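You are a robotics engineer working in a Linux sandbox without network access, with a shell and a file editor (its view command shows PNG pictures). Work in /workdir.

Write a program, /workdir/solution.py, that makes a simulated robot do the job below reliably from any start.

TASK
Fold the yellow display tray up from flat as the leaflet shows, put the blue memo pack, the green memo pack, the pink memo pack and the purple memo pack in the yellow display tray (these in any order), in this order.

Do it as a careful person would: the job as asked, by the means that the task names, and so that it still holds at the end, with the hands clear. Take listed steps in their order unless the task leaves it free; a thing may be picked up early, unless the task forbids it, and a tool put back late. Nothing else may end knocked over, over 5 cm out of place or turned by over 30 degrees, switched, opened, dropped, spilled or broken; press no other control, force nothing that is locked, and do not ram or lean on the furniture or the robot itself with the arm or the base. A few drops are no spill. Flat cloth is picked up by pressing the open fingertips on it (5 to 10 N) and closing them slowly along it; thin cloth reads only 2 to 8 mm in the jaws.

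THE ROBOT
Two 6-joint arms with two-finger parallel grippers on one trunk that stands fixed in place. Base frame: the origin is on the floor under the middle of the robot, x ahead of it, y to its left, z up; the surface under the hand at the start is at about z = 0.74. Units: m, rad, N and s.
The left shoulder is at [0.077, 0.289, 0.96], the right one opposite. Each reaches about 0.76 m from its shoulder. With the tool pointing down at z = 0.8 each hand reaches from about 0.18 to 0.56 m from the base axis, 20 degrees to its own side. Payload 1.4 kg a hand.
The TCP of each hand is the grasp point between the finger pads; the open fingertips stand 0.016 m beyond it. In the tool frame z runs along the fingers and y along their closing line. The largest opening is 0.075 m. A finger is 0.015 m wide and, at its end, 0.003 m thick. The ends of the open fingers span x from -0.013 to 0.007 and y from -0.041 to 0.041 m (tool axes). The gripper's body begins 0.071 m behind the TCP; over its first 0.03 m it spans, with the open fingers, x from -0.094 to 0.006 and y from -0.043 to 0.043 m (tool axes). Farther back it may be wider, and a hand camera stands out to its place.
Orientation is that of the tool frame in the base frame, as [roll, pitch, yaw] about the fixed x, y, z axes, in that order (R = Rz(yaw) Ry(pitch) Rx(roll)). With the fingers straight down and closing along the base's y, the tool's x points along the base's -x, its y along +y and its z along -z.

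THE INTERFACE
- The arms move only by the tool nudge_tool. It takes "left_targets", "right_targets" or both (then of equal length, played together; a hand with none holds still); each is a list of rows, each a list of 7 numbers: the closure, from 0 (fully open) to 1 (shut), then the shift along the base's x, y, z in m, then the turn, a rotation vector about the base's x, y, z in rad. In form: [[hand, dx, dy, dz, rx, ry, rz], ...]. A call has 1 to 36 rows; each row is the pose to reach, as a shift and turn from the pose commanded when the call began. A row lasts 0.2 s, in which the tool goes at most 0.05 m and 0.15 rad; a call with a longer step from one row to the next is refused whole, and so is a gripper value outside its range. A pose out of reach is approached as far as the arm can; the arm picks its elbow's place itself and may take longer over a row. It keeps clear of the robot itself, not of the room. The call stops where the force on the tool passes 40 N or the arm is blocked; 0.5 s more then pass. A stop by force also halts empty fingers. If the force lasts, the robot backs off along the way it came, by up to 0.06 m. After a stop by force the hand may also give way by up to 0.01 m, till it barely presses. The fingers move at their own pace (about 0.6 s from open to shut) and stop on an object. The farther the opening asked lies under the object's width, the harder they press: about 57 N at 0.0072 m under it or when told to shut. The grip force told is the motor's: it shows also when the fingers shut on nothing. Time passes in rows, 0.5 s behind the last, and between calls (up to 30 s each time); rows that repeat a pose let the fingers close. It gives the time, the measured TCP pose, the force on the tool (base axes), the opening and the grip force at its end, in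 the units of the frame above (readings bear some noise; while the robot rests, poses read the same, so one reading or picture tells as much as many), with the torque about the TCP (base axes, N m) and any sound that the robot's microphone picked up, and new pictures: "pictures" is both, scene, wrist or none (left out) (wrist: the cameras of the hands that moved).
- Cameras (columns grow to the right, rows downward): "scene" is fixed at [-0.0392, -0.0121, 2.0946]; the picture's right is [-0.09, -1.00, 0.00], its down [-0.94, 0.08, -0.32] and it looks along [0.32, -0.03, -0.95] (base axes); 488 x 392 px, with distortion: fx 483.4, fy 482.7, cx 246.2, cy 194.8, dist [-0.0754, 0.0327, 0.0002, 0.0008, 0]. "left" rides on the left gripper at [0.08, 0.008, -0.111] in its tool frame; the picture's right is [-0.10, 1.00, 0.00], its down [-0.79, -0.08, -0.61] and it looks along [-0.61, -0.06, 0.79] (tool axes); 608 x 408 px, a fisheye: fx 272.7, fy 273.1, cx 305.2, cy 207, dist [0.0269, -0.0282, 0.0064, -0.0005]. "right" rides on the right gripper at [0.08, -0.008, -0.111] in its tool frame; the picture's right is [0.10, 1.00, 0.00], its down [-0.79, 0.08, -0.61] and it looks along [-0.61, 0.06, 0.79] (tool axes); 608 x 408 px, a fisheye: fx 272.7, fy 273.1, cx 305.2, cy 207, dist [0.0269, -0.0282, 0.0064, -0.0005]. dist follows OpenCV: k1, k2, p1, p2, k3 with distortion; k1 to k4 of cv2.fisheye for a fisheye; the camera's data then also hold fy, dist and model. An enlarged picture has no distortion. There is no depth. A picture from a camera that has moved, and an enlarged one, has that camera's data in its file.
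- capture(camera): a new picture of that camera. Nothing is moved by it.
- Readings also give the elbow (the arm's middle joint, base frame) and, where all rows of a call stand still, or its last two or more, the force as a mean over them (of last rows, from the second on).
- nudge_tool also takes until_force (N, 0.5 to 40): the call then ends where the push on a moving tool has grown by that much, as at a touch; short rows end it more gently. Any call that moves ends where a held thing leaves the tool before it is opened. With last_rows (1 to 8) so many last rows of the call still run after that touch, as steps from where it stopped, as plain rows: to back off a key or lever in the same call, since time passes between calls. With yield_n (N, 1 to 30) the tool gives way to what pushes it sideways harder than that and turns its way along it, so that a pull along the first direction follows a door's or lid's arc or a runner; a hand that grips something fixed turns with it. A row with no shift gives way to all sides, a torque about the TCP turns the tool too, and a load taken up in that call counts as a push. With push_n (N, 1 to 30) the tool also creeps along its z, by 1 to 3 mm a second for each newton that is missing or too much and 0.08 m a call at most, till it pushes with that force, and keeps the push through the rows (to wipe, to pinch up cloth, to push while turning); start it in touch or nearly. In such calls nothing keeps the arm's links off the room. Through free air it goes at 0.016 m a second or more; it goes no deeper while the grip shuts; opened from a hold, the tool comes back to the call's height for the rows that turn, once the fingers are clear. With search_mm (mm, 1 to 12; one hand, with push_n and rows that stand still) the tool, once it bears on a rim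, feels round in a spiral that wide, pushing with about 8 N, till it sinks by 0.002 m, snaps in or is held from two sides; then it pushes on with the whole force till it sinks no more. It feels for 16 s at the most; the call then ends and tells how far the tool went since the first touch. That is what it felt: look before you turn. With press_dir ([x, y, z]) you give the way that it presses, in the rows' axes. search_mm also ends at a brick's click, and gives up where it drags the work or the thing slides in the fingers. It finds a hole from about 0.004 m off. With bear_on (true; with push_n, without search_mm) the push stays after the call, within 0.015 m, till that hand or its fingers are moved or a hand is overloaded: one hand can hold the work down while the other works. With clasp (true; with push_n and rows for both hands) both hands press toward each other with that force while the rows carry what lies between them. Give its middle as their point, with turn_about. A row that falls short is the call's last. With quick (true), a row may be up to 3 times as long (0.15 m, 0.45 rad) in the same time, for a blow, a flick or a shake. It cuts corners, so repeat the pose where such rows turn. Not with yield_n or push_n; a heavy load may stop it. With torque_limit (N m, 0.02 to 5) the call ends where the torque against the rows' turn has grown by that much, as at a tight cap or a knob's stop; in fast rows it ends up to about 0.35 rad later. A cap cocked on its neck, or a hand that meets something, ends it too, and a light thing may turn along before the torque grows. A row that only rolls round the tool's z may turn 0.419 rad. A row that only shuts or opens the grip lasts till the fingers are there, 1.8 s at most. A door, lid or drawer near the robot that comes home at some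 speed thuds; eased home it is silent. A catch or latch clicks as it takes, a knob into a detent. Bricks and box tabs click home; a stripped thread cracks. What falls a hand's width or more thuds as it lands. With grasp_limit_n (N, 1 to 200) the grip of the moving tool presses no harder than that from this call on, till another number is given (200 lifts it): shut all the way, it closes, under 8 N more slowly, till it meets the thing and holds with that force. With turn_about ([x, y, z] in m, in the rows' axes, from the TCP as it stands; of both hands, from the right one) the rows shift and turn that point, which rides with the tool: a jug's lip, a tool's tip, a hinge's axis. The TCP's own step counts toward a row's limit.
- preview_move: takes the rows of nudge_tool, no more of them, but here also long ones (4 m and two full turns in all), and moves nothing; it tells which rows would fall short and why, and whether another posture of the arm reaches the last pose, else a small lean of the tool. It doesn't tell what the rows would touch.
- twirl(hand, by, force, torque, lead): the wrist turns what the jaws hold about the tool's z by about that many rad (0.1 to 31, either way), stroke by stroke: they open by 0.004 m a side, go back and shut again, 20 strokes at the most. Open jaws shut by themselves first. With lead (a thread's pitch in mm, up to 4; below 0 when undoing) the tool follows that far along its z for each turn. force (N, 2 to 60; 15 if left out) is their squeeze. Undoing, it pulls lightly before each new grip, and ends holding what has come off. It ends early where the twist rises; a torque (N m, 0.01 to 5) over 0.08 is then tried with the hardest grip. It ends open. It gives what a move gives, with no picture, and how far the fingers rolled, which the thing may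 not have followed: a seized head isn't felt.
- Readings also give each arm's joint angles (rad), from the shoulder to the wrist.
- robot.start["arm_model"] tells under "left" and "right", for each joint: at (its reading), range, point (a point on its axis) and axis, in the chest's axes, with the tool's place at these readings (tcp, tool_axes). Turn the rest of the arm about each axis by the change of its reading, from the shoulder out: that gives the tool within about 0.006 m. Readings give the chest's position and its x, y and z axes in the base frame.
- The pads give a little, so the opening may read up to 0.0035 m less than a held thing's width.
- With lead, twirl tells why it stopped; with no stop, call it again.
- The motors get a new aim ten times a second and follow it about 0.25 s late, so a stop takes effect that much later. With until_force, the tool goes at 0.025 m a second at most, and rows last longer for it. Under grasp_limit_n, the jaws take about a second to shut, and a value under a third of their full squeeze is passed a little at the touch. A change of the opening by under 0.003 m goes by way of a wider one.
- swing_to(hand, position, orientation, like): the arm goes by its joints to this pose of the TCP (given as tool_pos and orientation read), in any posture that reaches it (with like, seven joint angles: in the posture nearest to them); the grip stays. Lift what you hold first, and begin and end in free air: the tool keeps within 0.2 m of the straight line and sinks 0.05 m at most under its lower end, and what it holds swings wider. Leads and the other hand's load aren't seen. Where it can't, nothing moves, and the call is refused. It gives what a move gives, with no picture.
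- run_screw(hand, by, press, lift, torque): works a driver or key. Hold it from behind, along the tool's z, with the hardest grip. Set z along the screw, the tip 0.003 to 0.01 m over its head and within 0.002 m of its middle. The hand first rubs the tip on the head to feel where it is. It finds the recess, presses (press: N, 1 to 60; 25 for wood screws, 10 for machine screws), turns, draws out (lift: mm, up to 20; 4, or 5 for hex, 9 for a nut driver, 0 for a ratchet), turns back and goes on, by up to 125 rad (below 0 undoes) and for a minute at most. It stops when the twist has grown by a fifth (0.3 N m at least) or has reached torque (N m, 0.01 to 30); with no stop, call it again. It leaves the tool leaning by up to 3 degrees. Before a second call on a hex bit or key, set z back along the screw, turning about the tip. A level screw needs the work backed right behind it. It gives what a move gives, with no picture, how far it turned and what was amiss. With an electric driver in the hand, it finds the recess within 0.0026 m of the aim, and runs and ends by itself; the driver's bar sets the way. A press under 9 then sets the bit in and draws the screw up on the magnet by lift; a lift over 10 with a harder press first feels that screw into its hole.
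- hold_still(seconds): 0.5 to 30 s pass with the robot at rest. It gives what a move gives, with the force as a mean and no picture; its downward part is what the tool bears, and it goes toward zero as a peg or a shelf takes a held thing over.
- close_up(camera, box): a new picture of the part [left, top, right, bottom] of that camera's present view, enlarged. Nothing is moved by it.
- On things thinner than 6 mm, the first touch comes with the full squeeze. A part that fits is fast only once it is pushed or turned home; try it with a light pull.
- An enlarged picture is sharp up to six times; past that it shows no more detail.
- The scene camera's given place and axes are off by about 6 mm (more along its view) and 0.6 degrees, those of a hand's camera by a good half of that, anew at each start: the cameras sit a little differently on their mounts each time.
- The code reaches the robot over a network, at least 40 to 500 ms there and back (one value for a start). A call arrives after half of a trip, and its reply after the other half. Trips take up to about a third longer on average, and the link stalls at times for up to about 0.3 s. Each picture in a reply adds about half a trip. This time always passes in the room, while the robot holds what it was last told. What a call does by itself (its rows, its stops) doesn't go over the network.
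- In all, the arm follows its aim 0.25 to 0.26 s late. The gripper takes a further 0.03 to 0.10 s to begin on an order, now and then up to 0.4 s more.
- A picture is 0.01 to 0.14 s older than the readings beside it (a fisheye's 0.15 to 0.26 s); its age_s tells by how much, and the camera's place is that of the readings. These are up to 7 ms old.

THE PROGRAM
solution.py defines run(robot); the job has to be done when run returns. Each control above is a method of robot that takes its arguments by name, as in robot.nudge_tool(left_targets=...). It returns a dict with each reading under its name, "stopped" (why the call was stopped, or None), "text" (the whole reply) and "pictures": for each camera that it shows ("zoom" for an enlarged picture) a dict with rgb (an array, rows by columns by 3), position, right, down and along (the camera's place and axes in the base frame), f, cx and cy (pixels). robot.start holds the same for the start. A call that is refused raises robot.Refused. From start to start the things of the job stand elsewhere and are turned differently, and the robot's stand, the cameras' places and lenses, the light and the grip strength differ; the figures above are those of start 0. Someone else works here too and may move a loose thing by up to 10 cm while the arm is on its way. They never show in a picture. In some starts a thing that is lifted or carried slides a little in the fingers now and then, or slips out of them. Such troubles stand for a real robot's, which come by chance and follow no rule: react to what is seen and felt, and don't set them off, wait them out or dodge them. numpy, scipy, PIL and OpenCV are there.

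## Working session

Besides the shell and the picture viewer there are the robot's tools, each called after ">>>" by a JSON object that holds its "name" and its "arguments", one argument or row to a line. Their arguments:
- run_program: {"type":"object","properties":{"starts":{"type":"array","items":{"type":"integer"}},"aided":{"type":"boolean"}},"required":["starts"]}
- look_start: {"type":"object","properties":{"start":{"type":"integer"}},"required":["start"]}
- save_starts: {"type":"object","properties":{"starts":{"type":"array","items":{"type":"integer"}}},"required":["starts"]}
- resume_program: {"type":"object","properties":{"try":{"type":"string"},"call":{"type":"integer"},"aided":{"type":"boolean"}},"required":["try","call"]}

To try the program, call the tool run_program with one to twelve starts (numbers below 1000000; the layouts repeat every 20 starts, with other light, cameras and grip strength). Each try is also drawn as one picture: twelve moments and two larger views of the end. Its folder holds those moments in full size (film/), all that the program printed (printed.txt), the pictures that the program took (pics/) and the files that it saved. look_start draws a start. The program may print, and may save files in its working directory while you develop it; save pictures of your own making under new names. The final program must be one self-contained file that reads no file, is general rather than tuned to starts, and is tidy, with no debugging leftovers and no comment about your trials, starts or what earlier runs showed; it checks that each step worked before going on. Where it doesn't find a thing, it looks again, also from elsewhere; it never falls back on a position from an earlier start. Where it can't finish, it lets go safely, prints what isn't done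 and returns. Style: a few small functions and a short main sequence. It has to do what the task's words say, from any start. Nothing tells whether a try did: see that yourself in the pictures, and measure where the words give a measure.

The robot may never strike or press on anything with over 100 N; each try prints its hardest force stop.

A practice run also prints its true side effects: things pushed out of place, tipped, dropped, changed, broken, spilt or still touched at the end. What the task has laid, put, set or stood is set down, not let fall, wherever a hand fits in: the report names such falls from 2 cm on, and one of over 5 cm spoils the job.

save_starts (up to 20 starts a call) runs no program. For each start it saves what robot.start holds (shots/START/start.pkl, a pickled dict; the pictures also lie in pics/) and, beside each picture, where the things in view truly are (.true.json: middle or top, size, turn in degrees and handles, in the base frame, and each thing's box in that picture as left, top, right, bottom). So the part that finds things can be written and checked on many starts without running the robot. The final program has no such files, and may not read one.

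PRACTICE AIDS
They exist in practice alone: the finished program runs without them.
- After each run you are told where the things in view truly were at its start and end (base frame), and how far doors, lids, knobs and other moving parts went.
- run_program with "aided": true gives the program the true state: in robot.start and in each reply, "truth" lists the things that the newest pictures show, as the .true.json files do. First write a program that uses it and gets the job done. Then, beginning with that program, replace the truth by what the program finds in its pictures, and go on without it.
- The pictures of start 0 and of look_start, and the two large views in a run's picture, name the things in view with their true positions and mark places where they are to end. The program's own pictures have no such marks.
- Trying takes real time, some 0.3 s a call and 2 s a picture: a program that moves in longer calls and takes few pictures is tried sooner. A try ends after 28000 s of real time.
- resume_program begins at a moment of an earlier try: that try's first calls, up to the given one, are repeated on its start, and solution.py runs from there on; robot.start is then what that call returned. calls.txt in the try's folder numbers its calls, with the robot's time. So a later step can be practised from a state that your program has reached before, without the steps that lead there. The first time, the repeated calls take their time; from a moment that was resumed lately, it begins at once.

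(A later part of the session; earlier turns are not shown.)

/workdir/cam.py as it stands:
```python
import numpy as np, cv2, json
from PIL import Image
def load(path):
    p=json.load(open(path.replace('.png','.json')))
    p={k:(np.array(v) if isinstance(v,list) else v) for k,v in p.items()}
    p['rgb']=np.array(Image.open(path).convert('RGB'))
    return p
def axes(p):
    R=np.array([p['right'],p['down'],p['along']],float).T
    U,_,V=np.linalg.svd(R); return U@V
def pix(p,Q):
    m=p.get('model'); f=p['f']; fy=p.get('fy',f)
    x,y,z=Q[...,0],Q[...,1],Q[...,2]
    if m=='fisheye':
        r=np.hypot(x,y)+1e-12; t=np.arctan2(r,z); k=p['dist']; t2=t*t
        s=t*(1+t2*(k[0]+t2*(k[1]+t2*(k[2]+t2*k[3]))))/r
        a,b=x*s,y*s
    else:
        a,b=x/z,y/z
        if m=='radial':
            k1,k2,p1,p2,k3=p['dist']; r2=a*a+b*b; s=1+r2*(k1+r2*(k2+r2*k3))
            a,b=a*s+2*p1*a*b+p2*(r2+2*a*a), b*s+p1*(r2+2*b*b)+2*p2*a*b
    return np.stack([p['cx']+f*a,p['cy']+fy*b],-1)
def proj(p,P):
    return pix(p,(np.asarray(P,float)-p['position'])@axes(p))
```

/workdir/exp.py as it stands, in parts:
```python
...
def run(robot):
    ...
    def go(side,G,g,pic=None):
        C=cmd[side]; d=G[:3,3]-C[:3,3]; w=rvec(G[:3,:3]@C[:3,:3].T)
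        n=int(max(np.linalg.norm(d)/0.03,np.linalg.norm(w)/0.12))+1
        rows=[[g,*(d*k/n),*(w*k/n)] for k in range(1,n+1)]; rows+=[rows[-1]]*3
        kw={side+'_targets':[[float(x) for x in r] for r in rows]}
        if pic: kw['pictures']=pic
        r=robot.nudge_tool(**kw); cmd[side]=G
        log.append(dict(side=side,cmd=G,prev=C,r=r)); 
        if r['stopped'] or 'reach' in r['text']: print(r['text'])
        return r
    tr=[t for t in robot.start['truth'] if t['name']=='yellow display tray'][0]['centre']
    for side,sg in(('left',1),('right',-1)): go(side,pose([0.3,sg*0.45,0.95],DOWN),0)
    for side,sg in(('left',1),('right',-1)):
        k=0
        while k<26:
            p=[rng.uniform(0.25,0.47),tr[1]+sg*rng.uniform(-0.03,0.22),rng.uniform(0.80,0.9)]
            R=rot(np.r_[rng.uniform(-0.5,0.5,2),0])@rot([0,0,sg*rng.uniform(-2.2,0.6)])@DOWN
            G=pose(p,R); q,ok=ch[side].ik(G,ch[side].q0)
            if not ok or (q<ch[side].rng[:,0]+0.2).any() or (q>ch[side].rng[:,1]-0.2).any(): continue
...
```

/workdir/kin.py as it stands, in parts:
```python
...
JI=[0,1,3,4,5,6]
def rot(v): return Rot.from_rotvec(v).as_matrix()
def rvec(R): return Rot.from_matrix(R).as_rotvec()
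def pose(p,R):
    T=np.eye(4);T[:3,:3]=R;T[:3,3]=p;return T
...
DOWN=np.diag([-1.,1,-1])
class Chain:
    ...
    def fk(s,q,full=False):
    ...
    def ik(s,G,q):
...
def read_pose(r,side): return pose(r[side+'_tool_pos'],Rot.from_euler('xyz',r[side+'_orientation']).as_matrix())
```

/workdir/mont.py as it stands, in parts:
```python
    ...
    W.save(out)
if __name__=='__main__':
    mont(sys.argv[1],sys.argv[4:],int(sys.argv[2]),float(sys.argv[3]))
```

```bash
cd /workdir; cat > fit0.py <<'E'
from cam import *
from kin import *
import pickle,sys
from scipy.ndimage import map_coordinates
Q=np.array([(147.5,0),(147.5,115.7),(145,115.7),(140.6,186.5),(130,210.2),(106.7,210.2),(102.7,206.4),(102.7,170)])/1e3
Q2=np.array([(96.7,170),(93.7,219.6),(70,219.6)])/1e3
Q3=np.array([(35,219.6),(0,219.6)])/1e3
S=np.array([(34.5,109.5),(34.5,114.3),(71.4,114.3),(71.4,109.5),(34.5,109.5)])/1e3
def outline(step=0.005):
    P=[];N=[];ID=[];k=0
    for L in(Q,Q2,Q3,S):
        for a,b in zip(L[:-1],L[1:]):
            k+=1
            l=np.linalg.norm(b-a); t=(b-a)/l; n=np.array([t[1],-t[0]]); m=max(1,int(l/step))
            if l<0.004: continue
            for f in (np.arange(m)+.5)/m:
                for s in([1,1],[1,-1],[-1,1],[-1,-1]):
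                    P.append([*((a+f*(b-a))*s),0.003]);N.append([*(n*s),0]);ID.append(k)
    return np.array(P),np.array(N),np.array(ID)
OP,ON,OID=outline()
def to(T,P): return P@T[:3,:3].T+T[:3,3]
def edges(p,M,reach):
    im=p['rgb'].astype(np.float32)
    C=to(M,OP); a=pix(p,C); t=pix(p,to(M,OP+np.cross([0,0,1],ON)*1e-3))-a; o=pix(p,to(M,OP+ON*1e-3))-a
    n=np.c_[t[:,1],-t[:,0]]; n/=np.linalg.norm(n,axis=1)[:,None]; n*=np.sign((n*o).sum(1))[:,None]
    s=np.arange(-reach-4,reach+4.1,0.5); X=a[:,None]+s[None,:,None]*n[:,None]
    r,g,b=[map_coordinates(im[...,c],[X[...,1],X[...,0]],order=1,cval=np.nan) for c in range(3)]
    yel=((r-b)/(r+b+20)>0.35)&(r>g); teal=((g-r)/(g+r+10)>0.08)
    gr=(r[:,6:-10]-r[:,10:-6])/(r[:,2:-14]+20)
    ok=yel[:,2:-14]&(teal[:,16:]|teal[:,12:-4])
    sc=np.nan_to_num(np.where(ok,gr,0)); j=sc.argmax(1).clip(1,gr.shape[1]-2); i=np.arange(len(j))
    y0,y1,y2=gr[i,j-1],gr[i,j],gr[i,j+1]
    d=r[:,6:-10]-r[:,10:-6]; y0,y1,y2=d[i,j-1],d[i,j],d[i,j+1]
    off=np.clip(0.5*(y0-y2)/(y0-2*y1+y2-1e-6),-1,1)
    good=(sc[i,j]>0.15)&np.isfinite(off)&(C[:,2]>0.01)
    e=a+(s[8:-8][j]+off*.5)[:,None]*n
    return np.where(good)[0],e[good],n[good]
def delta(x): return pose(x[:3],rot(x[3:]))
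from scipy.optimize import least_squares
def fit(p,M):
    for reach in(30,20,10,5,3):
        i,e,n=edges(p,M,reach)
        if len(i)<20: return None
        f=lambda x:((pix(p,to(delta(x)@M,OP[i]))-e)*n).sum(1)
        s=least_squares(lambda x:np.r_[f(x),x[:3]*30*reach,x[3:]*3*reach],np.zeros(6),loss='cauchy',f_scale=reach/6)
        M=delta(s.x)@M; res=s.fun[:-6]
    cov=np.linalg.inv(s.jac[:-6].T@s.jac[:-6]+1e-6*np.eye(6))
    return M,i,e,n,res,np.sqrt(np.diag(cov))
def tray_truth(tr):
    T={t['name'][20:]:t for t in tr if 'tray' in t['name']}
    c=np.array(T['']['centre']); num=0
    for n,t in T.items():
        if 'inner' in n or 'top' in n or 'outer' in n:
            for k in('centre','pivot'):
                d=np.array(t[k])-c; num+=complex(d[0],d[1])*(-1j if 'left' in n else 1j)
    return pose([c[0],c[1],0.74],rot([0,0,np.angle(num)]))
if __name__=='__main__':
    np.set_printoptions(precision=1,suppress=True,linewidth=200)
    st,log=pickle.load(open(sys.argv[1]+'/log.pkl','rb'))
    W=tray_truth(st['truth']); out=[]
    for l in log:
        r=l['r'];side=l['side']
        if side not in r.get('pictures',{}): continue
        p=r['pictures'][side]; Tc=pose(p['position'],axes(p))
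        c=[t['centre'] for t in r['truth'] if t['name']=='yellow display tray']
        if c and np.abs(np.array(c[0][:2])-W[:2,3]).max()>0.0015: print('moved',r['clock']); W=tray_truth(r['truth'])
        F=fit(p,np.linalg.inv(Tc)@W)
        if F is None: continue
        M,i,e,n,res,sd=F
        Tt=W@np.linalg.inv(M); Tr=read_pose(r,side); Ttool=Tt@np.linalg.inv(Tc)@Tr
        q=np.array(r[side+'_joint angles'])[JI]
        if len(sys.argv)>2: print(side[0],len(i),round(np.median(np.abs(res)),2),(Ttool[:3,3]-Tr[:3,3])*1e3,np.degrees(rvec(Ttool[:3,:3]@Tr[:3,:3].T)),'dq',np.degrees(Chain(st,side).ik(Ttool,q)[0]-q),'sd',round(sd[:3].max()*1e3,1))
        out.append(dict(side=side,q=q,Tr=Tr,Tt=Tt,Tc=Tc,i=i,e=e,n=n,res=res,p={k:v for k,v in p.items() if k!='rgb'},W=W,F=np.r_[r[side+'_contact_force'],r[side+'_torque']],cmd=l['cmd'],prev=l['prev'],sd=sd))
    pickle.dump((st,out),open(sys.argv[1]+'/fits.pkl','wb'))
E
python3 fit0.py runs/004_start2 v; python3 fit0.py runs/004_start10
```

```text
l 112 0.11 [-3.3  3.2 -0.3] [-0.6  0.4  1. ] dq [-0.6 -0.6  0.8 -0.1 -0.8  0.5] sd 5.3
l 189 0.16 [-1.7  2.3  1.6] [-0.4 -0.   0.4] dq [-0.4 -1.1  1.7 -0.8 -0.3  0. ] sd 0.7
l 189 0.09 [-3.6  4.1 -1.3] [-0.6  0.4  0.6] dq [-0.7 -0.7  1.3 -0.4 -0.7  0.2] sd 0.9
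l 224 0.07 [-1.1  1.9  1.1] [-0.5  0.1  0.6] dq [-0.3 -0.8  0.9 -0.4 -0.3  0.4] sd 0.9
l 178 0.11 [-2.9 -0.4  2.8] [-0.9  0.1  0.3] dq [-0.2 -0.8  0.8 -0.1 -0.8  0.4] sd 1.1
l 201 0.09 [-1.3  1.4  2.6] [-0.4  0.   0.8] dq [-0.4 -1.   0.8 -0.1 -0.3  0.5] sd 2.2
l 218 0.14 [-1.7  1.   0.2] [-0.8  0.1  1. ] dq [-0.4 -1.1  1.7 -1.1 -0.7  0.6] sd 0.9
l 210 0.1 [-4.   1.4 -1.3] [-0.8  0.3  0.7] dq [-0.3 -0.8  1.  -0.2 -0.8  0.6] sd 1.2
l 222 0.09 [-3.6  2.6 -2.4] [-0.8  0.   1.3] dq [-0.2 -0.6  1.3 -0.6 -0.6  1.3] sd 1.5
l 210 0.11 [-1.7  0.6  3.5] [-0.5  0.1  0.4] dq [-0.2 -0.9  1.1 -0.4 -0.5  0.3] sd 0.9
l 186 0.1 [-1.1  2.1  0.6] [-0.6 -0.2  0.8] dq [-0.5 -0.9  1.4 -1.  -0.7  0.3] sd 0.8
l 153 0.09 [-3.2  4.7 -0.9] [-0.2  0.6  0.2] dq [-0.3 -1.   1.8 -0.5 -0.4  0.1] sd 1.9
l 167 0.12 [-4.3  4.2 -1.3] [ 0.1  0.4 -0. ] dq [-0.2 -0.6  1.2 -0.1 -0.3 -0.2] sd 0.8
l 195 0.11 [-1.7  2.2 -0.4] [-0.7  0.1  1.2] dq [-0.6 -0.9  1.2 -0.9 -0.6  0.6] sd 1.2
l 201 0.12 [-1.8  4.   1.2] [-0.3  0.   0.7] dq [-0.5 -1.   1.3 -0.6 -0.2  0.3] sd 1.3
l 168 0.1 [-1.6  3.8  1.2] [-0.6  0.5  0.2] dq [-0.6 -0.6  0.8 -0.1 -0.9  0. ] sd 0.8
l 220 0.11 [-3.7  1.6  0.8] [-0.8  0.1  0.6] dq [-0.3 -1.   1.2 -0.4 -0.8  0.2] sd 1.1
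l 232 0.11 [-3.4  3.2 -0.9] [-0.2  0.5  0.1] dq [-0.1 -0.7  1.3 -0.5 -0.5  0.2] sd 0.8
l 148 0.14 [-2.4  4.7  0.1] [-0.4  0.4  0.4] dq [-0.6 -0.9  1.1 -0.2 -0.6 -0. ] sd 0.9
l 208 0.1 [-1.2  2.5 -0.1] [-0.7 -0.2  0.8] dq [-0.5 -0.8  1.1 -0.7 -0.4  0.3] sd 1.0
l 149 0.1 [-1.9  3.4 -1.9] [-0.8  0.4  0.5] dq [-0.5 -0.8  1.9 -1.1 -0.8  0.1] sd 1.1
l 168 0.08 [-0.3  0.3 -2.2] [-0.6 -0.1  1. ] dq [-0.4 -0.2  0.9 -1.  -0.5  0.7] sd 0.9
l 179 0.12 [-1.8  1.1  1.8] [-0.7  0.1  0.8] dq [-0.4 -0.8  1.  -0.4 -0.6  0.5] sd 0.9
l 189 0.1 [-1.1  2.8  0.4] [-0.7 -0.3  1.1] dq [-0.9 -1.   1.  -0.6 -0.6  0.3] sd 1.5
l 172 0.1 [ 0.8  3.9 -0.1] [-0.2 -0.4  1.2] dq [-0.8 -0.9  1.5 -1.2 -0.1  0.4] sd 0.5
l 188 0.12 [-1.9  6.8 -2.2] [-0.3  0.5  0.8] dq [-0.7 -0.6  1.5 -0.6 -0.7  0.2] sd 1.3
r 148 0.11 [-2.4 -8.8  0.2] [ 0.4  3.3 -1.4] dq [-2.3  1.  -1.4  3.1 -2.  -0.8] sd 1.0
r 199 0.07 [-1.9 -3.2  1.5] [ 1.2  2.8 -1. ] dq [-1.8  1.7 -1.7  2.7 -1.8 -0.7] sd 1.2
r 256 0.09 [-0.5 -9.7 -4.5] [-0.9  2.5 -0.7] dq [-1.8  0.5  0.1  1.7 -1.7 -0.6] sd 1.1
r 190 0.09 [  0.1 -12.6  -4.3] [-1.3  3.3 -0.7] dq [-2.7  1.  -0.9  3.1 -2.  -1.5] sd 0.5
r 211 0.11 [-0.3 -7.8 -1.1] [-0.9  2.4 -1. ] dq [-1.4  0.8 -0.7  2.1 -1.1 -0.4] sd 1.0
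r 174 0.1 [  0.7 -14.5  -3.5] [-1.3  3.5 -1.2] dq [-2.7  0.7 -0.4  2.6 -2.2 -1.2] sd 0.7
r 148 0.11 [  2.  -13.5  -1.7] [-1.7  2.9 -1.3] dq [-2.   1.1 -1.3  3.4 -1.1 -0.7] sd 2.3
r 199 0.1 [  0.4 -10.9  -5.9] [-0.9  3.4 -0.9] dq [-2.4  1.  -1.1  2.7 -2.2 -1.2] sd 0.8
r 184 0.13 [  0.8 -12.1  -6.2] [-1.5  3.3 -0.5] dq [-2.6  1.5 -1.2  3.5 -1.9 -1.5] sd 0.6
r 152 0.07 [  0.1 -10.7  -0.6] [-0.6  3.5 -0.7] dq [-1.5  3.  -4.9  5.6 -1.4 -0.9] sd 1.3
r 156 0.12 [  0.8 -13.8  -4.3] [-1.3  3.7 -0.9] dq [-3.1  1.4 -1.1  3.7 -2.2 -1.7] sd 0.8
r 204 0.12 [ 1.5 -8.2 -0.6] [-0.2  2.8 -1.8] dq [-1.6  2.3 -4.   4.2 -1.5 -0.1] sd 0.8
r 178 0.14 [ 2.3 -8.6  2.2] [-0.5  2.9 -0.4] dq [-1.4  3.8 -7.4  2.9 -0.8 -1.2] sd 1.0
r 159 0.12 [ 0.6 -8.5 -1.3] [ 0.9  3.8 -2. ] dq [-1.8  2.4 -4.9  1.9 -3.  -1.4] sd 1.5
r 132 0.09 [  2.  -10.9 -11.6] [-0.5  3.6 -1.4] dq [-1.9  1.  -1.6  4.3 -1.9  0.7] sd 1.2
r 192 0.13 [ 8.9 -8.2  0.3] [-0.1  1.  -1.7] dq [-2.1  1.6 -3.2  1.9 -0.4 -0.6] sd 1.4
r 190 0.13 [ 3.1 -9.6  2.1] [-1.   2.2 -2.4] dq [-1.8  2.  -3.6  1.3 -1.1  0.1] sd 1.2
r 132 0.1 [  8.2 -13.9  -5. ] [-1.3  2.2 -3. ] dq [-2.3  0.5 -0.4  0.7 -1.5 -1.3] sd 1.2
r 141 0.1 [ 8.7 -6.8  0.3] [-1.4  1.3 -1.6] dq [-1.9  0.7 -1.3  1.3 -0.1 -1.3] sd 2.0
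r 212 0.09 [  6.  -14.  -14.7] [-2.9  3.2 -1.5] dq [-1.5  0.9 -0.8  5.5 -1.   1.6] sd 0.8
r 271 0.11 [11.5 -9.4 -9. ] [-1.2  2.  -0.6] dq [-2.5  0.7  0.1 -0.6 -2.  -1.8] sd 0.5
r 295 0.1 [ 10.4 -10.  -10.1] [-1.8  2.4 -0.6] dq [-2.4  0.7 -0.1  0.4 -2.1 -1.7] sd 0.5
r 277 0.11 [ 10.3 -10.4 -10.2] [-1.8  2.4 -0.6] dq [-2.4  0.7 -0.1  0.4 -2.1 -1.7] sd 0.5
r 237 0.08 [ 9.9 -3.5 -4.6] [-0.2  1.  -0.7] dq [-1.5  1.  -1.4 -0.4 -0.3 -1.8] sd 0.9
r 224 0.08 [  6.1 -10.9  -0.7] [-1.5  1.7 -2.2] dq [-1.7  1.  -1.6  1.2 -1.  -0.1] sd 1.1
r 202 0.11 [ 2.1 -9.8 -2.1] [-0.5  2.9 -1.8] dq [-1.7  2.3 -3.9  4.2 -1.2 -0.1] sd 0.7
moved 176.4
moved 179.6
```

```bash
cd /workdir; cat > ba.py <<'E'
from fit0 import *
np.set_printoptions(precision=2,suppress=True,linewidth=200)
def grav(ch,q):
    T,J,P,A=ch.fk(q,True)
    ms=[(1.3,(P[1]+P[2])/2,1),(1.0,(P[2]+P[3])/2,2),(0.46,(P[3]+P[4])/2,3),(0.35,(P[4]+P[5])/2,4),(0.6,to(T,np.array([-0.04,0,-0.08])),5)]
    return np.array([sum(m*9.81*np.cross(c-P[i],[0,0,-1])@A[i] for m,c,l in ms if l>=i) for i in range(6)])
for run in sys.argv[1:]:
  st,out=pickle.load(open(run+'/fits.pkl','rb'))
  for side in('left','right'):
    ch=Chain(st,side); O=[o for o in out if o['side']==side and np.allclose(o['W'],out[0]['W'])]
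    print(run,side,len(O),'fk err',np.abs([np.r_[(ch.fk(o['q'])-o['Tr'])[:3,3]*1e3,np.degrees(rvec(ch.fk(o['q'])[:3,:3]@o['Tr'][:3,:3].T))] for o in O]).max(0))
    for o in O:
        o['q']=ch.ik(o['Tr'],o['q'])[0]; o['g']=grav(ch,o['q']); o['X']=np.linalg.inv(o['Tr'])@o['Tc']
        o['tau']=ch.fk(o['q'],True)[1].T@o['F']
        k=np.abs(o['res'])<0.5; M=np.linalg.inv(o['Tt'])@o['W']; o['M']=M
        f=lambda x:((pix(o['p'],to(delta(x)@M,OP[o['i'][k]]))-o['e'][k])*o['n'][k]).sum(1)
        Jm=np.array([(f(d*1e-5)-f(d*0))/1e-5 for d in np.eye(6)]).T; o['L']=np.linalg.cholesky(Jm.T@Jm).T
    for name,use in(('off+cam',[0,1]),('+base',[0,1,2]),('+grav',[0,1,2,3]),('+sgn g',[0,1,2,3,4]),('+fric',[0,1,2,3,5]),('+scale',[0,1,2,3,6]),('all',[0,1,2,3,4,5,6])):
        def errs(x):
            y=np.zeros((7,6));y[use]=x.reshape(-1,6);E=[];D=[]
            for o in O:
                T=delta(y[2])@ch.fk(o['q']+y[0]+y[3]*o['g']+y[4]*np.tanh(o['g']/0.05)+y[5]*np.tanh(o['tau']/[.3,.3,.3,.05,.05,.05])+y[6]*(o['q']-ch.q0))
                Mx=np.linalg.inv(T@delta(y[1])@o['X'])@o['W']; d=Mx@np.linalg.inv(o['M'])
                E.append(o['L']@np.r_[d[:3,3],rvec(d[:3,:3])]); Tt=o['Tt']@np.linalg.inv(delta(y[1])@o['X'])
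                D.append(np.r_[(Tt-T)[:3,3]*1e3,np.degrees(rvec(Tt[:3,:3]@T[:3,:3].T))])
            return np.array(E),np.array(D),y
        pw=np.array([[5]*6,[60]*3+[30]*3,[100]*3+[100]*3,[10]*6,[10]*6,[10]*6,[10]*6])[use].ravel()
        s=least_squares(lambda x:np.r_[errs(x)[0].ravel(),x*pw*3],np.zeros(6*len(use)),loss='soft_l1',f_scale=2,max_nfev=15)
        E,D,y=errs(s.x); print('  ',name,'chi',np.sqrt((E**2).mean()).round(2),'rms',np.sqrt((D**2).mean(0)))
    print(y*1e3)
E
time python3 ba.py runs/004_start2 runs/004_start10
```

```text
runs/004_start2 left 26 fk err [0.64 0.57 0.61 0.13 0.11 0.12]
   off+cam chi 7.43 rms [1.13 1.33 1.07 0.21 0.34 0.25]
   +base chi 6.02 rms [1.   1.58 0.72 0.28 0.28 0.2 ]
   +grav chi 4.78 rms [0.74 0.9  0.43 0.15 0.15 0.2 ]
   +sgn g chi 4.67 rms [0.83 0.82 0.43 0.14 0.14 0.2 ]
   +fric chi 7.12 rms [0.77 1.49 0.95 0.2  0.25 0.27]
   +scale chi 4.44 rms [0.76 0.88 0.44 0.16 0.15 0.19]
   all chi 5.06 rms [0.69 0.85 0.76 0.15 0.2  0.22]
[[ -4.64  -1.93  -1.05  -3.58 -15.53   3.27]
 [  1.6   -1.13  -0.92   0.22   1.16  -3.2 ]
 [  4.96   4.05  -1.65   2.65  -5.53   3.11]
 [  0.     0.62   0.4    5.83   0.6    0.04]
 [ -0.    -1.93  -1.05   0.53   0.44   0.68]
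 [  0.28   0.17   0.18  -0.61   1.36  -0.74]
 [ -4.35   1.54   0.81  -4.89  -0.63   0.27]]
runs/004_start2 right 26 fk err [0.69 0.64 0.68 0.16 0.15 0.11]
   off+cam chi 24.16 rms [3.29 3.83 2.02 0.61 0.63 0.68]
   +base chi 17.43 rms [1.88 2.25 2.24 0.57 0.61 0.59]
   +grav chi 17.55 rms [1.95 2.64 1.85 0.46 0.51 0.63]
   +sgn g chi 17.84 rms [1.78 1.99 3.29 0.49 0.53 0.53]
   +fric chi 18.37 rms [2.7  2.22 3.39 0.52 0.68 0.59]
   +scale chi 17.92 rms [1.94 2.85 2.65 0.47 0.6  0.6 ]
   all chi 20.34 rms [3.48 2.32 4.1  0.62 1.24 0.69]
[[-4.37  1.12  1.7   3.26 -3.63  2.42]
 [-0.12  0.84  0.96 -3.87 -1.    2.38]
 [ 3.05 -0.87  1.85  0.55  3.95 -3.48]
 [ 0.   -0.15  5.12  1.05  0.43 -0.02]
 [-0.    1.12  1.7   1.81  1.12 -0.31]
 [ 2.67 -0.54 -2.91  0.47  2.24  2.32]
 [-2.49 -0.88  1.34 -2.24 -0.96 -1.2 ]]
runs/004_start10 left 26 fk err [0.86 0.39 0.59 0.14 0.11 0.15]
   off+cam chi 10.2 rms [1.74 1.78 1.15 0.24 0.37 0.3 ]
   +base chi 6.15 rms [1.05 1.05 0.71 0.22 0.3  0.19]
   +grav chi 5.24 rms [0.71 0.77 0.55 0.14 0.13 0.19]
   +sgn g chi 5.22 rms [0.83 0.72 0.55 0.15 0.13 0.19]
   +fric chi 4.52 rms [0.59 0.73 0.5  0.13 0.12 0.17]
   +scale chi 5.38 rms [0.79 0.8  0.57 0.15 0.14 0.19]
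   all chi 4.79 rms [0.84 0.72 0.65 0.15 0.24 0.18]
[[ -2.03  -0.32   1.66   4.85 -16.99  -5.48]
 [  0.98  -1.23   1.31  -2.95  -6.79   5.45]
 [ 12.34   5.97   1.01   3.6   -5.05  -1.35]
 [  0.    -0.07   2.95   4.25   0.59  -0.01]
 [ -0.    -0.32   1.66   0.87   1.24  -0.19]
 [  1.77   1.04  -1.92   0.92   0.58  -0.38]
 [ -2.58   1.38  -0.77  -4.62  -0.23   1.52]]
runs/004_start10 right 14 fk err [0.59 0.45 0.45 0.13 0.1  0.1 ]
   off+cam chi 8.1 rms [1.15 1.65 1.55 0.48 0.45 0.26]
   +base chi 5.02 rms [0.56 1.18 1.1  0.45 0.44 0.27]
   +grav chi 11.27 rms [2.05 2.84 2.53 0.55 0.79 0.41]
   +sgn g chi 17.71 rms [3.37 3.39 1.53 1.39 1.3  1.13]
   +fric chi 17.28 rms [3.66 3.14 1.94 1.28 1.32 1.07]
   +scale chi 14.81 rms [2.65 3.08 1.55 1.09 1.29 0.75]
   all chi 16.7 rms [3.16 3.4  2.04 1.43 1.36 1.04]
[[-3.8  -0.37 -0.17  0.07  3.99  5.23]
 [-2.65  3.27 -5.82  0.3   0.72  5.08]
 [ 2.98 -1.96  1.79 -0.65  0.54 -3.  ]
 [-0.    0.74  1.33  0.75  0.21  0.01]
 [-0.   -0.37 -0.17  2.96  0.14  0.11]
 [-1.95 -0.65 -2.74 -1.86  0.91 -1.22]
 [-1.16  0.12 -0.34 -0.28 -0.4  -5.22]]
real	0m48.179s
user	0m50.263s
sys	0m0.094s
```

```bash
cd /workdir; python3 - <<'E'
s=open('ba.py').read()
s=s.replace("o['L']=np.linalg.cholesky(Jm.T@Jm).T","o['L']=np.linalg.cholesky(np.linalg.inv(np.linalg.inv(Jm.T@Jm)*0.25+np.diag([3e-4]*3+[1e-3]*3)**2)).T")
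s=s.replace("x*pw*3],np.zeros(6*len(use)),loss='soft_l1',f_scale=2,max_nfev=15)","x*pw*2],np.zeros(6*len(use)),method='lm',xtol=1e-3,ftol=1e-3)")
open('ba.py','w').write(s)
E
time python3 ba.py runs/004_start2 runs/004_start10
```

```text
runs/004_start2 left 26 fk err [0.64 0.57 0.61 0.13 0.11 0.12]
   off+cam chi 3.0 rms [1.09 1.   0.95 0.22 0.24 0.24]
   +base chi 2.5 rms [0.91 0.94 0.51 0.22 0.24 0.17]
   +grav chi 1.91 rms [0.71 0.78 0.41 0.14 0.14 0.17]
   +sgn g chi 1.85 rms [0.71 0.71 0.42 0.13 0.14 0.17]
   +fric chi 1.82 rms [0.66 0.75 0.35 0.14 0.13 0.17]
   +scale chi 1.89 rms [0.7  0.76 0.41 0.14 0.14 0.17]
   all chi 1.75 rms [0.67 0.68 0.35 0.12 0.13 0.16]
[[-10.56   2.38   7.14  -9.82 -20.77   7.88]
 [  1.49  -0.79   0.34   1.76   2.19  -0.08]
 [ 16.16   5.15  -2.65   3.55 -18.19  -4.49]
 [  0.    -0.26   0.47   2.61  35.86   1.69]
 [  0.     0.6    1.78   2.29   0.8    6.02]
 [  0.6    0.06  -0.75   0.19   1.21  -0.14]
 [ -0.12   6.26  -3.49  -8.29  12.28   0.16]]
runs/004_start2 right 26 fk err [0.69 0.64 0.68 0.16 0.15 0.11]
   off+cam chi 8.32 rms [2.92 3.68 2.12 0.6  0.7  0.56]
   +base chi 6.21 rms [2.06 2.15 1.52 0.56 0.54 0.53]
   +grav chi 5.57 rms [1.71 2.09 1.38 0.44 0.45 0.52]
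   +sgn g chi 5.56 rms [1.71 2.08 1.37 0.44 0.45 0.52]
   +fric chi 5.34 rms [1.65 1.8  1.51 0.43 0.46 0.5 ]
   +scale chi 5.37 rms [1.64 2.   1.39 0.41 0.46 0.51]
   all chi 5.13 rms [1.6  1.83 1.43 0.4  0.47 0.48]
[[-14.42 -11.88  21.48  49.85 -22.02   4.85]
 [  2.63  -0.01  -1.41  -6.71  -0.05   0.14]
 [ 10.51   3.27  -3.88   5.    -2.97   3.31]
 [  0.     2.52  -7.81  45.66  86.29  -1.87]
 [  0.    -2.97   5.37  -1.89  -5.39 -15.89]
 [ -0.88  -1.94  -4.85   6.19  -1.48  -2.96]
 [ -1.79  -3.51   0.35  12.9   25.37  -3.96]]
runs/004_start10 left 26 fk err [0.86 0.39 0.59 0.14 0.11 0.15]
   off+cam chi 3.78 rms [1.44 1.85 1.09 0.25 0.29 0.23]
   +base chi 2.39 rms [0.82 0.89 0.58 0.23 0.19 0.18]
   +grav chi 1.91 rms [0.65 0.76 0.53 0.14 0.12 0.18]
   +sgn g chi 1.88 rms [0.66 0.73 0.53 0.14 0.11 0.17]
   +fric chi 1.74 rms [0.58 0.71 0.42 0.13 0.11 0.16]
   +scale chi 1.89 rms [0.64 0.74 0.53 0.14 0.12 0.17]
   all chi 1.67 rms [0.6  0.67 0.42 0.12 0.11 0.15]
[[ -5.76  -6.01  11.04  16.48 -18.3   -9.88]
 [  1.14  -1.17   1.67  -0.59  -7.74   0.48]
 [ 21.52   4.49  -3.88   2.49 -16.34  -6.14]
 [  0.     0.79  -0.41   3.63  40.7    1.5 ]
 [  0.    -1.5    2.76   1.51   0.61   8.12]
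 [  1.61   0.77  -1.9    0.59   0.08  -0.2 ]
 [  1.89  -0.27  -2.97  -8.25  16.1    0.96]]
runs/004_start10 right 14 fk err [0.59 0.45 0.45 0.13 0.1  0.1 ]
   off+cam chi 3.57 rms [0.93 1.25 1.25 0.45 0.42 0.27]
   +base chi 3.06 rms [0.52 0.98 0.98 0.44 0.44 0.28]
   +grav chi 2.64 rms [0.44 0.81 0.82 0.27 0.4  0.27]
   +sgn g chi 2.55 rms [0.42 0.8  0.78 0.25 0.37 0.26]
   +fric chi 2.49 rms [0.45 0.73 0.75 0.26 0.38 0.24]
   +scale chi 2.24 rms [0.6  0.76 0.54 0.2  0.27 0.24]
   all chi 1.88 rms [0.53 0.6  0.47 0.2  0.17 0.23]
[[ 13.08  20.27  -9.13  12.25  40.65  47.94]
 [ -1.64   5.    -5.44  -2.21  -3.53   0.45]
 [  8.82   1.97  -1.36   3.65  -8.68   2.79]
 [  0.    -2.24   0.7    3.9  -80.46  -2.84]
 [  0.     5.07  -2.28   1.47  -2.66 -33.26]
 [  1.13   1.07  -1.53   2.14   1.49  -4.14]
 [-10.95  19.06   7.62   1.26 -62.2   -4.03]]
real	0m22.097s
user	0m21.858s
sys	0m0.080s
```

```bash
cd /workdir; cat > fr.py <<'E'
from fit0 import *
import ba
np.set_printoptions(precision=1,suppress=True,linewidth=200)
for run in('runs/004_start2','runs/004_start10'):
  st,log=pickle.load(open(run+'/log.pkl','rb'))
  for side in('left',):
    ch=Chain(st,side);X=[];Y=[];k=0
    for l in log:
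        if l['side']!=side: continue
        r=l['r'];Tr=read_pose(r,side);q=ch.ik(Tr,np.array(r[side+'_joint angles'])[JI])[0]
        qc=ch.ik(l['cmd'],q)[0];qp=ch.ik(l['prev'],q)[0]
        tau=-ch.fk(q,True)[1].T@np.r_[r.get(side+'_mean force',r[side+'_contact_force']),r[side+'_torque']]
        k+=1
        if 'reach' in r['text']: print('REACH',k)
        if run.endswith('2') and (k<12 or k>25): print((qc-q)*1e3,np.sign(qc-qp),tau.round(2).tolist(),(Tr-l['cmd'])[:3,3]*1e3)
        X.append(qc-q);Y.append(tau)
    X=np.array(X);Y=np.array(Y); print([np.polyfit(X[:,i],Y[:,i],1).round(2).tolist() for i in range(6)],[np.corrcoef(X[:,i],Y[:,i])[0,1].round(2) for i in range(6)])
E
python3 fr.py
```

```text
[ -5.8  41.9 -46.3  24.8 -17.1  -2.1] [-1. -1.  1. -1.  1. -1.] [0.17, -0.45, -1.35, -0.88, -0.03, -0.15] [-5.9 -1.8  0.4]
[ -2.7  39.9 -47.1  19.3  27.5  10.5] [ 1.  1.  1. -1.  1.  1.] [0.32, -0.36, -1.23, -0.81, 0.04, -0.07] [-8.4  0.5  1.3]
[ -4.1  64.9 -82.2  73.9 -21.6  13.9] [-1.  1. -1.  1. -1.  1.] [-0.62, -0.65, -1.37, -1.05, -0.01, -0.02] [2.3 1.2 4.8]
[  8.6  -5.9 -14.5  16.7  24.    6.6] [ 1. -1.  1. -1.  1. -1.] [-0.11, 0.24, 1.15, 0.7, 0.15, 0.04] [-2.6  0.6 -5.3]
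[ -4.7  15.3  -7.1   4.8 -50.3  14.2] [ 1.  1. -1.  1. -1.  1.] [-0.02, -0.27, -0.94, -0.59, -0.13, 0.2] [3.7 5.4 0.1]
[-12.   26.7 -25.4  -9.7 -28.9 -12.7] [-1.  1. -1. -1.  1. -1.] [-0.36, -0.39, -1.58, -1.12, 0.15, 0.09] [-7.8  1.1  1.8]
[ -4.7   4.4 -10.1  28.  -43.  -15.8] [ 1. -1.  1.  1. -1. -1.] [0.38, 0.03, 0.82, 0.6, -0.27, -0.08] [ 4.6  2.6 -5. ]
[ -5.4  43.4 -44.2  38.6  -1.   -8.2] [ 1.  1. -1.  1.  1. -1.] [-0.13, -0.66, -1.6, -1.27, 0.06, 0.07] [-0.7 -2.4  6.3]
[ -8.5 -15.1   2.5  -8.5   0.2  16. ] [ 1. -1.  1. -1.  1.  1.] [-0.02, 0.2, 1.03, 0.66, -0.0, 0.0] [-3.1  0.4 -2.6]
[ -2.7  38.  -42.3  43.8  10.    9.4] [ 1.  1. -1.  1.  1. -1.] [0.67, -0.29, -1.26, -0.76, 0.01, -0.08] [-2.2 -0.1 -0.4]
[-10.4  37.7 -27.6   2.3 -39.7  16.3] [-1.  1. -1.  1. -1.  1.] [-0.65, -0.33, -1.21, -1.05, 0.01, 0.12] [-4.   2.6  5.5]
[  3.7  52.9 -64.   59.3  -9.4  -2.5] [ 1.  1. -1.  1. -1. -1.] [-0.09, -0.51, -1.44, -1.06, -0.05, -0.18] [2.1 1.9 2.8]
[  2.   16.2 -20.7  21.1  30.8  40.1] [ 1. -1.  1. -1.  1.  1.] [-0.33, 0.49, 0.95, 0.5, 0.05, 0.15] [-0.9 -1.6 -1. ]
[  0.   12.8 -18.9  19.9  30.7  35.2] [-1. -1.  1. -1. -1. -1.] [-0.45, 0.21, 0.71, 0.46, 0.18, 0.09] [-1.6 -2.2 -2. ]
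[ -2.2  11.3 -20.9  22.2  28.9  31.9] [-1. -1.  1. -1. -1. -1.] [-0.43, 0.4, 0.99, 0.59, 0.11, 0.1] [-2.3 -2.6 -2.9]
[ -2.4   8.7 -25.4  23.8  29.1  28.5] [-1. -1.  1. -1. -1. -1.] [-0.8, 0.24, 1.03, 0.68, 0.26, 0.08] [-3.5 -1.6 -4.9]
[ -4.8   6.5 -25.3  25.   29.5  25.4] [-1. -1.  1. -1. -1. -1.] [-0.63, 0.22, 0.95, 0.66, 0.26, 0.05] [-4.2 -2.5 -5.9]
[ -6.7   4.1 -25.   24.3  29.4  20.7] [-1. -1.  1. -1. -1. -1.] [-0.79, 0.3, 1.12, 0.78, 0.27, 0.03] [-5.  -2.9 -6.8]
[ -7.7   2.3 -28.6  26.4  28.4  18.2] [-1. -1.  1. -1. -1. -1.] [-0.98, 0.22, 1.19, 0.83, 0.36, 0.07] [-5.9 -2.5 -8.2]
[ -7.9  -1.  -27.9  26.4  27.8  15.5] [-1. -1.  1. -1. -1. -1.] [-0.77, 0.12, 0.98, 0.75, 0.29, 0.01] [-6.1 -2.4 -9.3]
[ -6.2  -3.7 -26.7  25.5  27.8  19.3] [-1. -1.  1. -1. -1. -1.] [-0.76, 0.06, 0.95, 0.72, 0.31, 0.06] [ -5.7  -1.7 -10. ]
[ -7.   -2.9 -31.1  28.6  27.8  18.2] [-1. -1.  1. -1. -1. -1.] [-1.0, -0.02, 1.01, 0.83, 0.43, 0.02] [ -6.4  -1.5 -10.7]
[ -5.3  -8.3 -26.4  27.1  26.8  17.8] [-1. -1.  1. -1. -1. -1.] [-1.07, 0.21, 1.39, 1.02, 0.39, 0.05] [ -5.6  -1.2 -11.7]
[ -5.7  -9.6 -27.1  27.9  28.   18.9] [-1. -1.  1. -1. -1. -1.] [-0.95, 0.12, 1.16, 0.87, 0.4, 0.02] [ -5.9  -1.3 -12.5]
[ -5.9  -9.5 -30.   30.5  28.   18.7] [-1. -1.  1. -1. -1. -1.] [-0.89, -0.03, 1.15, 0.95, 0.42, -0.0] [ -6.2  -1.1 -13.1]
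[ -8.  -11.4 -30.7  30.4  26.1  16.4] [-1. -1.  1. -1. -1. -1.] [-1.11, 0.09, 1.41, 1.08, 0.45, 0.05] [ -6.9  -1.4 -13.8]
[ -8.6  -9.6 -31.4  31.2  26.2  16. ] [-1. -1.  1.  1. -1. -1.] [-1.01, 0.05, 1.27, 1.02, 0.39, 0.03] [ -6.9  -1.8 -13.3]
[  6.4  43.6 -35.6  35.3 -16.9  11.8] [-1. -1.  1.  1. -1.  1.] [0.15, -0.33, -1.24, -0.8, -0.06, -0.12] [-2.9  4.2  2.9]
[[33.71, -0.13], [-9.19, 0.11], [40.27, 1.32], [-13.19, 0.42], [4.57, 0.06], [2.8, -0.02]] [np.float64(0.38), np.float64(-0.57), np.float64(0.65), np.float64(-0.27), np.float64(0.65), np.float64(0.33)]
[[36.28, 0.05], [-5.02, -0.19], [52.29, 1.26], [-17.92, 0.36], [0.84, 0.03], [2.86, -0.06]] [np.float64(0.52), np.float64(-0.33), np.float64(0.84), np.float64(-0.35), np.float64(0.18), np.float64(0.35)]
```

```bash
cd /workdir; cat > exp.py <<'E'
import pickle
def run(robot):
    rng=np.random.default_rng(1)
    log=[]
    ch={s:Chain(robot.start,s) for s in('left','right')}
    cmd={s:read_pose(robot.start,s) for s in ch}
    def go(Gs,tag,nmin=2):
        kw={};D={s:(G[:3,3]-cmd[s][:3,3],rvec(G[:3,:3]@cmd[s][:3,:3].T)) for s,G in Gs.items()}
        n=max(int(max(np.linalg.norm(d)/0.03,np.linalg.norm(w)/0.12))+nmin for d,w in D.values())
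        for s,(d,w) in D.items():
            rows=[[1,*(d*k/n),*(w*k/n)] for k in range(1,n+1)]; rows+=[rows[-1]]*2
            kw[s+'_targets']=[[float(x) for x in r] for r in rows]
        r=robot.nudge_tool(**kw); cmd.update(Gs)
        log.append(dict(cmd=dict(cmd),r=r,tag=tag))
        if r['stopped'] or 'reach' in r['text']: print('stop',len(log))
    for k,(p,R) in enumerate((([0.33,0.25,0.84],[0,0,0]),([0.45,0.15,0.83],[0,0,-0.8]),([0.27,0.17,0.83],[-0.4,0,0]))):
        q0={s:ch[s].ik(pose(np.array(p)*[1,sg,1],rot(np.array(R)*[sg,1,sg])@DOWN),ch[s].q0)[0] for s,sg in(('left',1),('right',-1))}
        go({s:ch[s].fk(q0[s]) for s in ch},k)
        sg=np.array([1,1,-1,1,1,1])
        if k==0:
            for a in [60,50,40,30,20,15,10,5,0,-2,-4,-6,-8,-10,-12,-14,-60,-60,-40,-30,-20,-10,0,2,4,6,8,10,12,60]:
                go({s:ch[s].fk(q0[s]+a*1e-3*sg) for s in ch},-1)
        for i in range(14):
            a=rng.uniform(-0.07,0.07,6)
            go({s:ch[s].fk(q0[s]+a) for s in ch},k,2 if i%2 else 8)
    pickle.dump((robot.start,log),open('log.pkl','wb'))
E
cat kin.py exp.py > solution.py
```

```text
(no output)
```

>>> {"name": "run_program", "arguments": {
  "starts": [2],
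  "aided": true
}}

```text
start 2: the program ran to its end; ended at 155 s after 75 calls; force stops 0; side effects: none; picture: runs/005_start2/film.png
truly, at the start (base frame, m): yellow display tray middle [0.411, -0.002, 0.741], turned -99.0 degrees; blue memo pack middle [0.431, 0.383, 0.754], turned 82.0 degrees; yellow display tray inside top [0.415, -0.003, 0.743], turned -99.0 degrees; green memo pack middle [0.429, 0.301, 0.754], turned -98.0 degrees; pink memo pack middle [0.424, -0.312, 0.754], turned -162.0 degrees; purple memo pack middle [0.709, -0.197, 0.754], turned -114.0 degrees; yellow display tray right wall top middle [0.383, -0.169, 0.741], turned to 0.0 degrees (shut 90.0, open 0.0); yellow display tray right inner wall middle [0.379, -0.196, 0.741], turned to 0.0 degrees (shut 90.0, open 0.0); yellow display tray right outer wall middle [0.388, -0.142, 0.741], turned to 0.0 degrees (shut 90.0, open 0.0); yellow display tray left front ear middle [0.317, 0.176, 0.741], turned to 0.0 degrees (shut 90.0, open 0.0); yellow display tray right front ear middle [0.265, -0.14, 0.741], turned to 0.0 degrees (shut 90.0, open 0.0); yellow display tray front wall middle [0.289, 0.018, 0.741], turned to 0.0 degrees (shut 90.0, open 0.0); yellow display tray left outer wall middle [0.434, 0.139, 0.741], turned to 0.0 degrees (shut 90.0, open 0.0); yellow display tray left wall top middle [0.438, 0.166, 0.741], turned to 0.0 degrees (shut 90.0, open 0.0); yellow display tray left inner wall middle [0.443, 0.192, 0.741], turned to 0.0 degrees (shut 90.0, open 0.0); yellow display tray right back ear middle [0.505, -0.179, 0.741], turned to 0.0 degrees (shut 90.0, open 0.0)
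truly, at the end (base frame, m): yellow display tray middle [0.411, -0.002, 0.741], turned -99.0 degrees; blue memo pack middle [0.431, 0.383, 0.754], turned 82.0 degrees; yellow display tray inside top [0.415, -0.003, 0.743], turned -99.0 degrees; green memo pack middle [0.429, 0.301, 0.754], turned -98.0 degrees; pink memo pack middle [0.424, -0.312, 0.754], turned -162.0 degrees; purple memo pack middle [0.709, -0.197, 0.754], turned -114.0 degrees; yellow display tray right front ear middle [0.265, -0.14, 0.741], turned to 0.0 degrees (shut 90.0, open 0.0); yellow display tray left front ear middle [0.317, 0.176, 0.741], turned to 0.0 degrees (shut 90.0, open 0.0); yellow display tray right inner wall middle [0.379, -0.196, 0.741], turned to 0.0 degrees (shut 90.0, open 0.0); yellow display tray right wall top middle [0.383, -0.169, 0.741], turned to 0.0 degrees (shut 90.0, open 0.0); yellow display tray right outer wall middle [0.388, -0.142, 0.741], turned to 0.0 degrees (shut 90.0, open 0.0); yellow display tray front wall middle [0.289, 0.018, 0.741], turned to 0.0 degrees (shut 90.0, open 0.0); yellow display tray left wall top middle [0.438, 0.166, 0.741], turned to 0.0 degrees (shut 90.0, open 0.0); yellow display tray left outer wall middle [0.434, 0.139, 0.741], turned to 0.0 degrees (shut 90.0, open 0.0); yellow display tray left inner wall middle [0.443, 0.192, 0.741], turned to 0.0 degrees (shut 90.0, open 0.0); yellow display tray right back ear middle [0.505, -0.179, 0.741], turned to 0.0 degrees (shut 90.0, open 0.0)
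truly, parts that move: yellow display tray right wall top turns from 90 (shut) to 0 (open) degrees: 0 at the start, 0 to 0 on the way, 0 at the end; yellow display tray right inner wall turns from 90 (shut) to 0 (open) degrees: 0 at the start, 0 to 0 on the way, 0 at the end; yellow display tray right outer wall turns from 90 (shut) to 0 (open) degrees: 0 at the start, 0 to 0 on the way, 0 at the end; yellow display tray left front ear turns from 90 (shut) to 0 (open) degrees: 0 at the start, 0 to 0 on the way, 0 at the end; yellow display tray right front ear turns from 90 (shut) to 0 (open) degrees: 0 at the start, 0 to 0 on the way, 0 at the end; yellow display tray front wall turns from 90 (shut) to 0 (open) degrees: 0 at the start, 0 to 0 on the way, 0 at the end; yellow display tray left outer wall turns from 90 (shut) to 0 (open) degrees: 0 at the start, 0 to 0 on the way, 0 at the end; yellow display tray left wall top turns from 90 (shut) to 0 (open) degrees: 0 at the start, 0 to 0 on the way, 0 at the end
```

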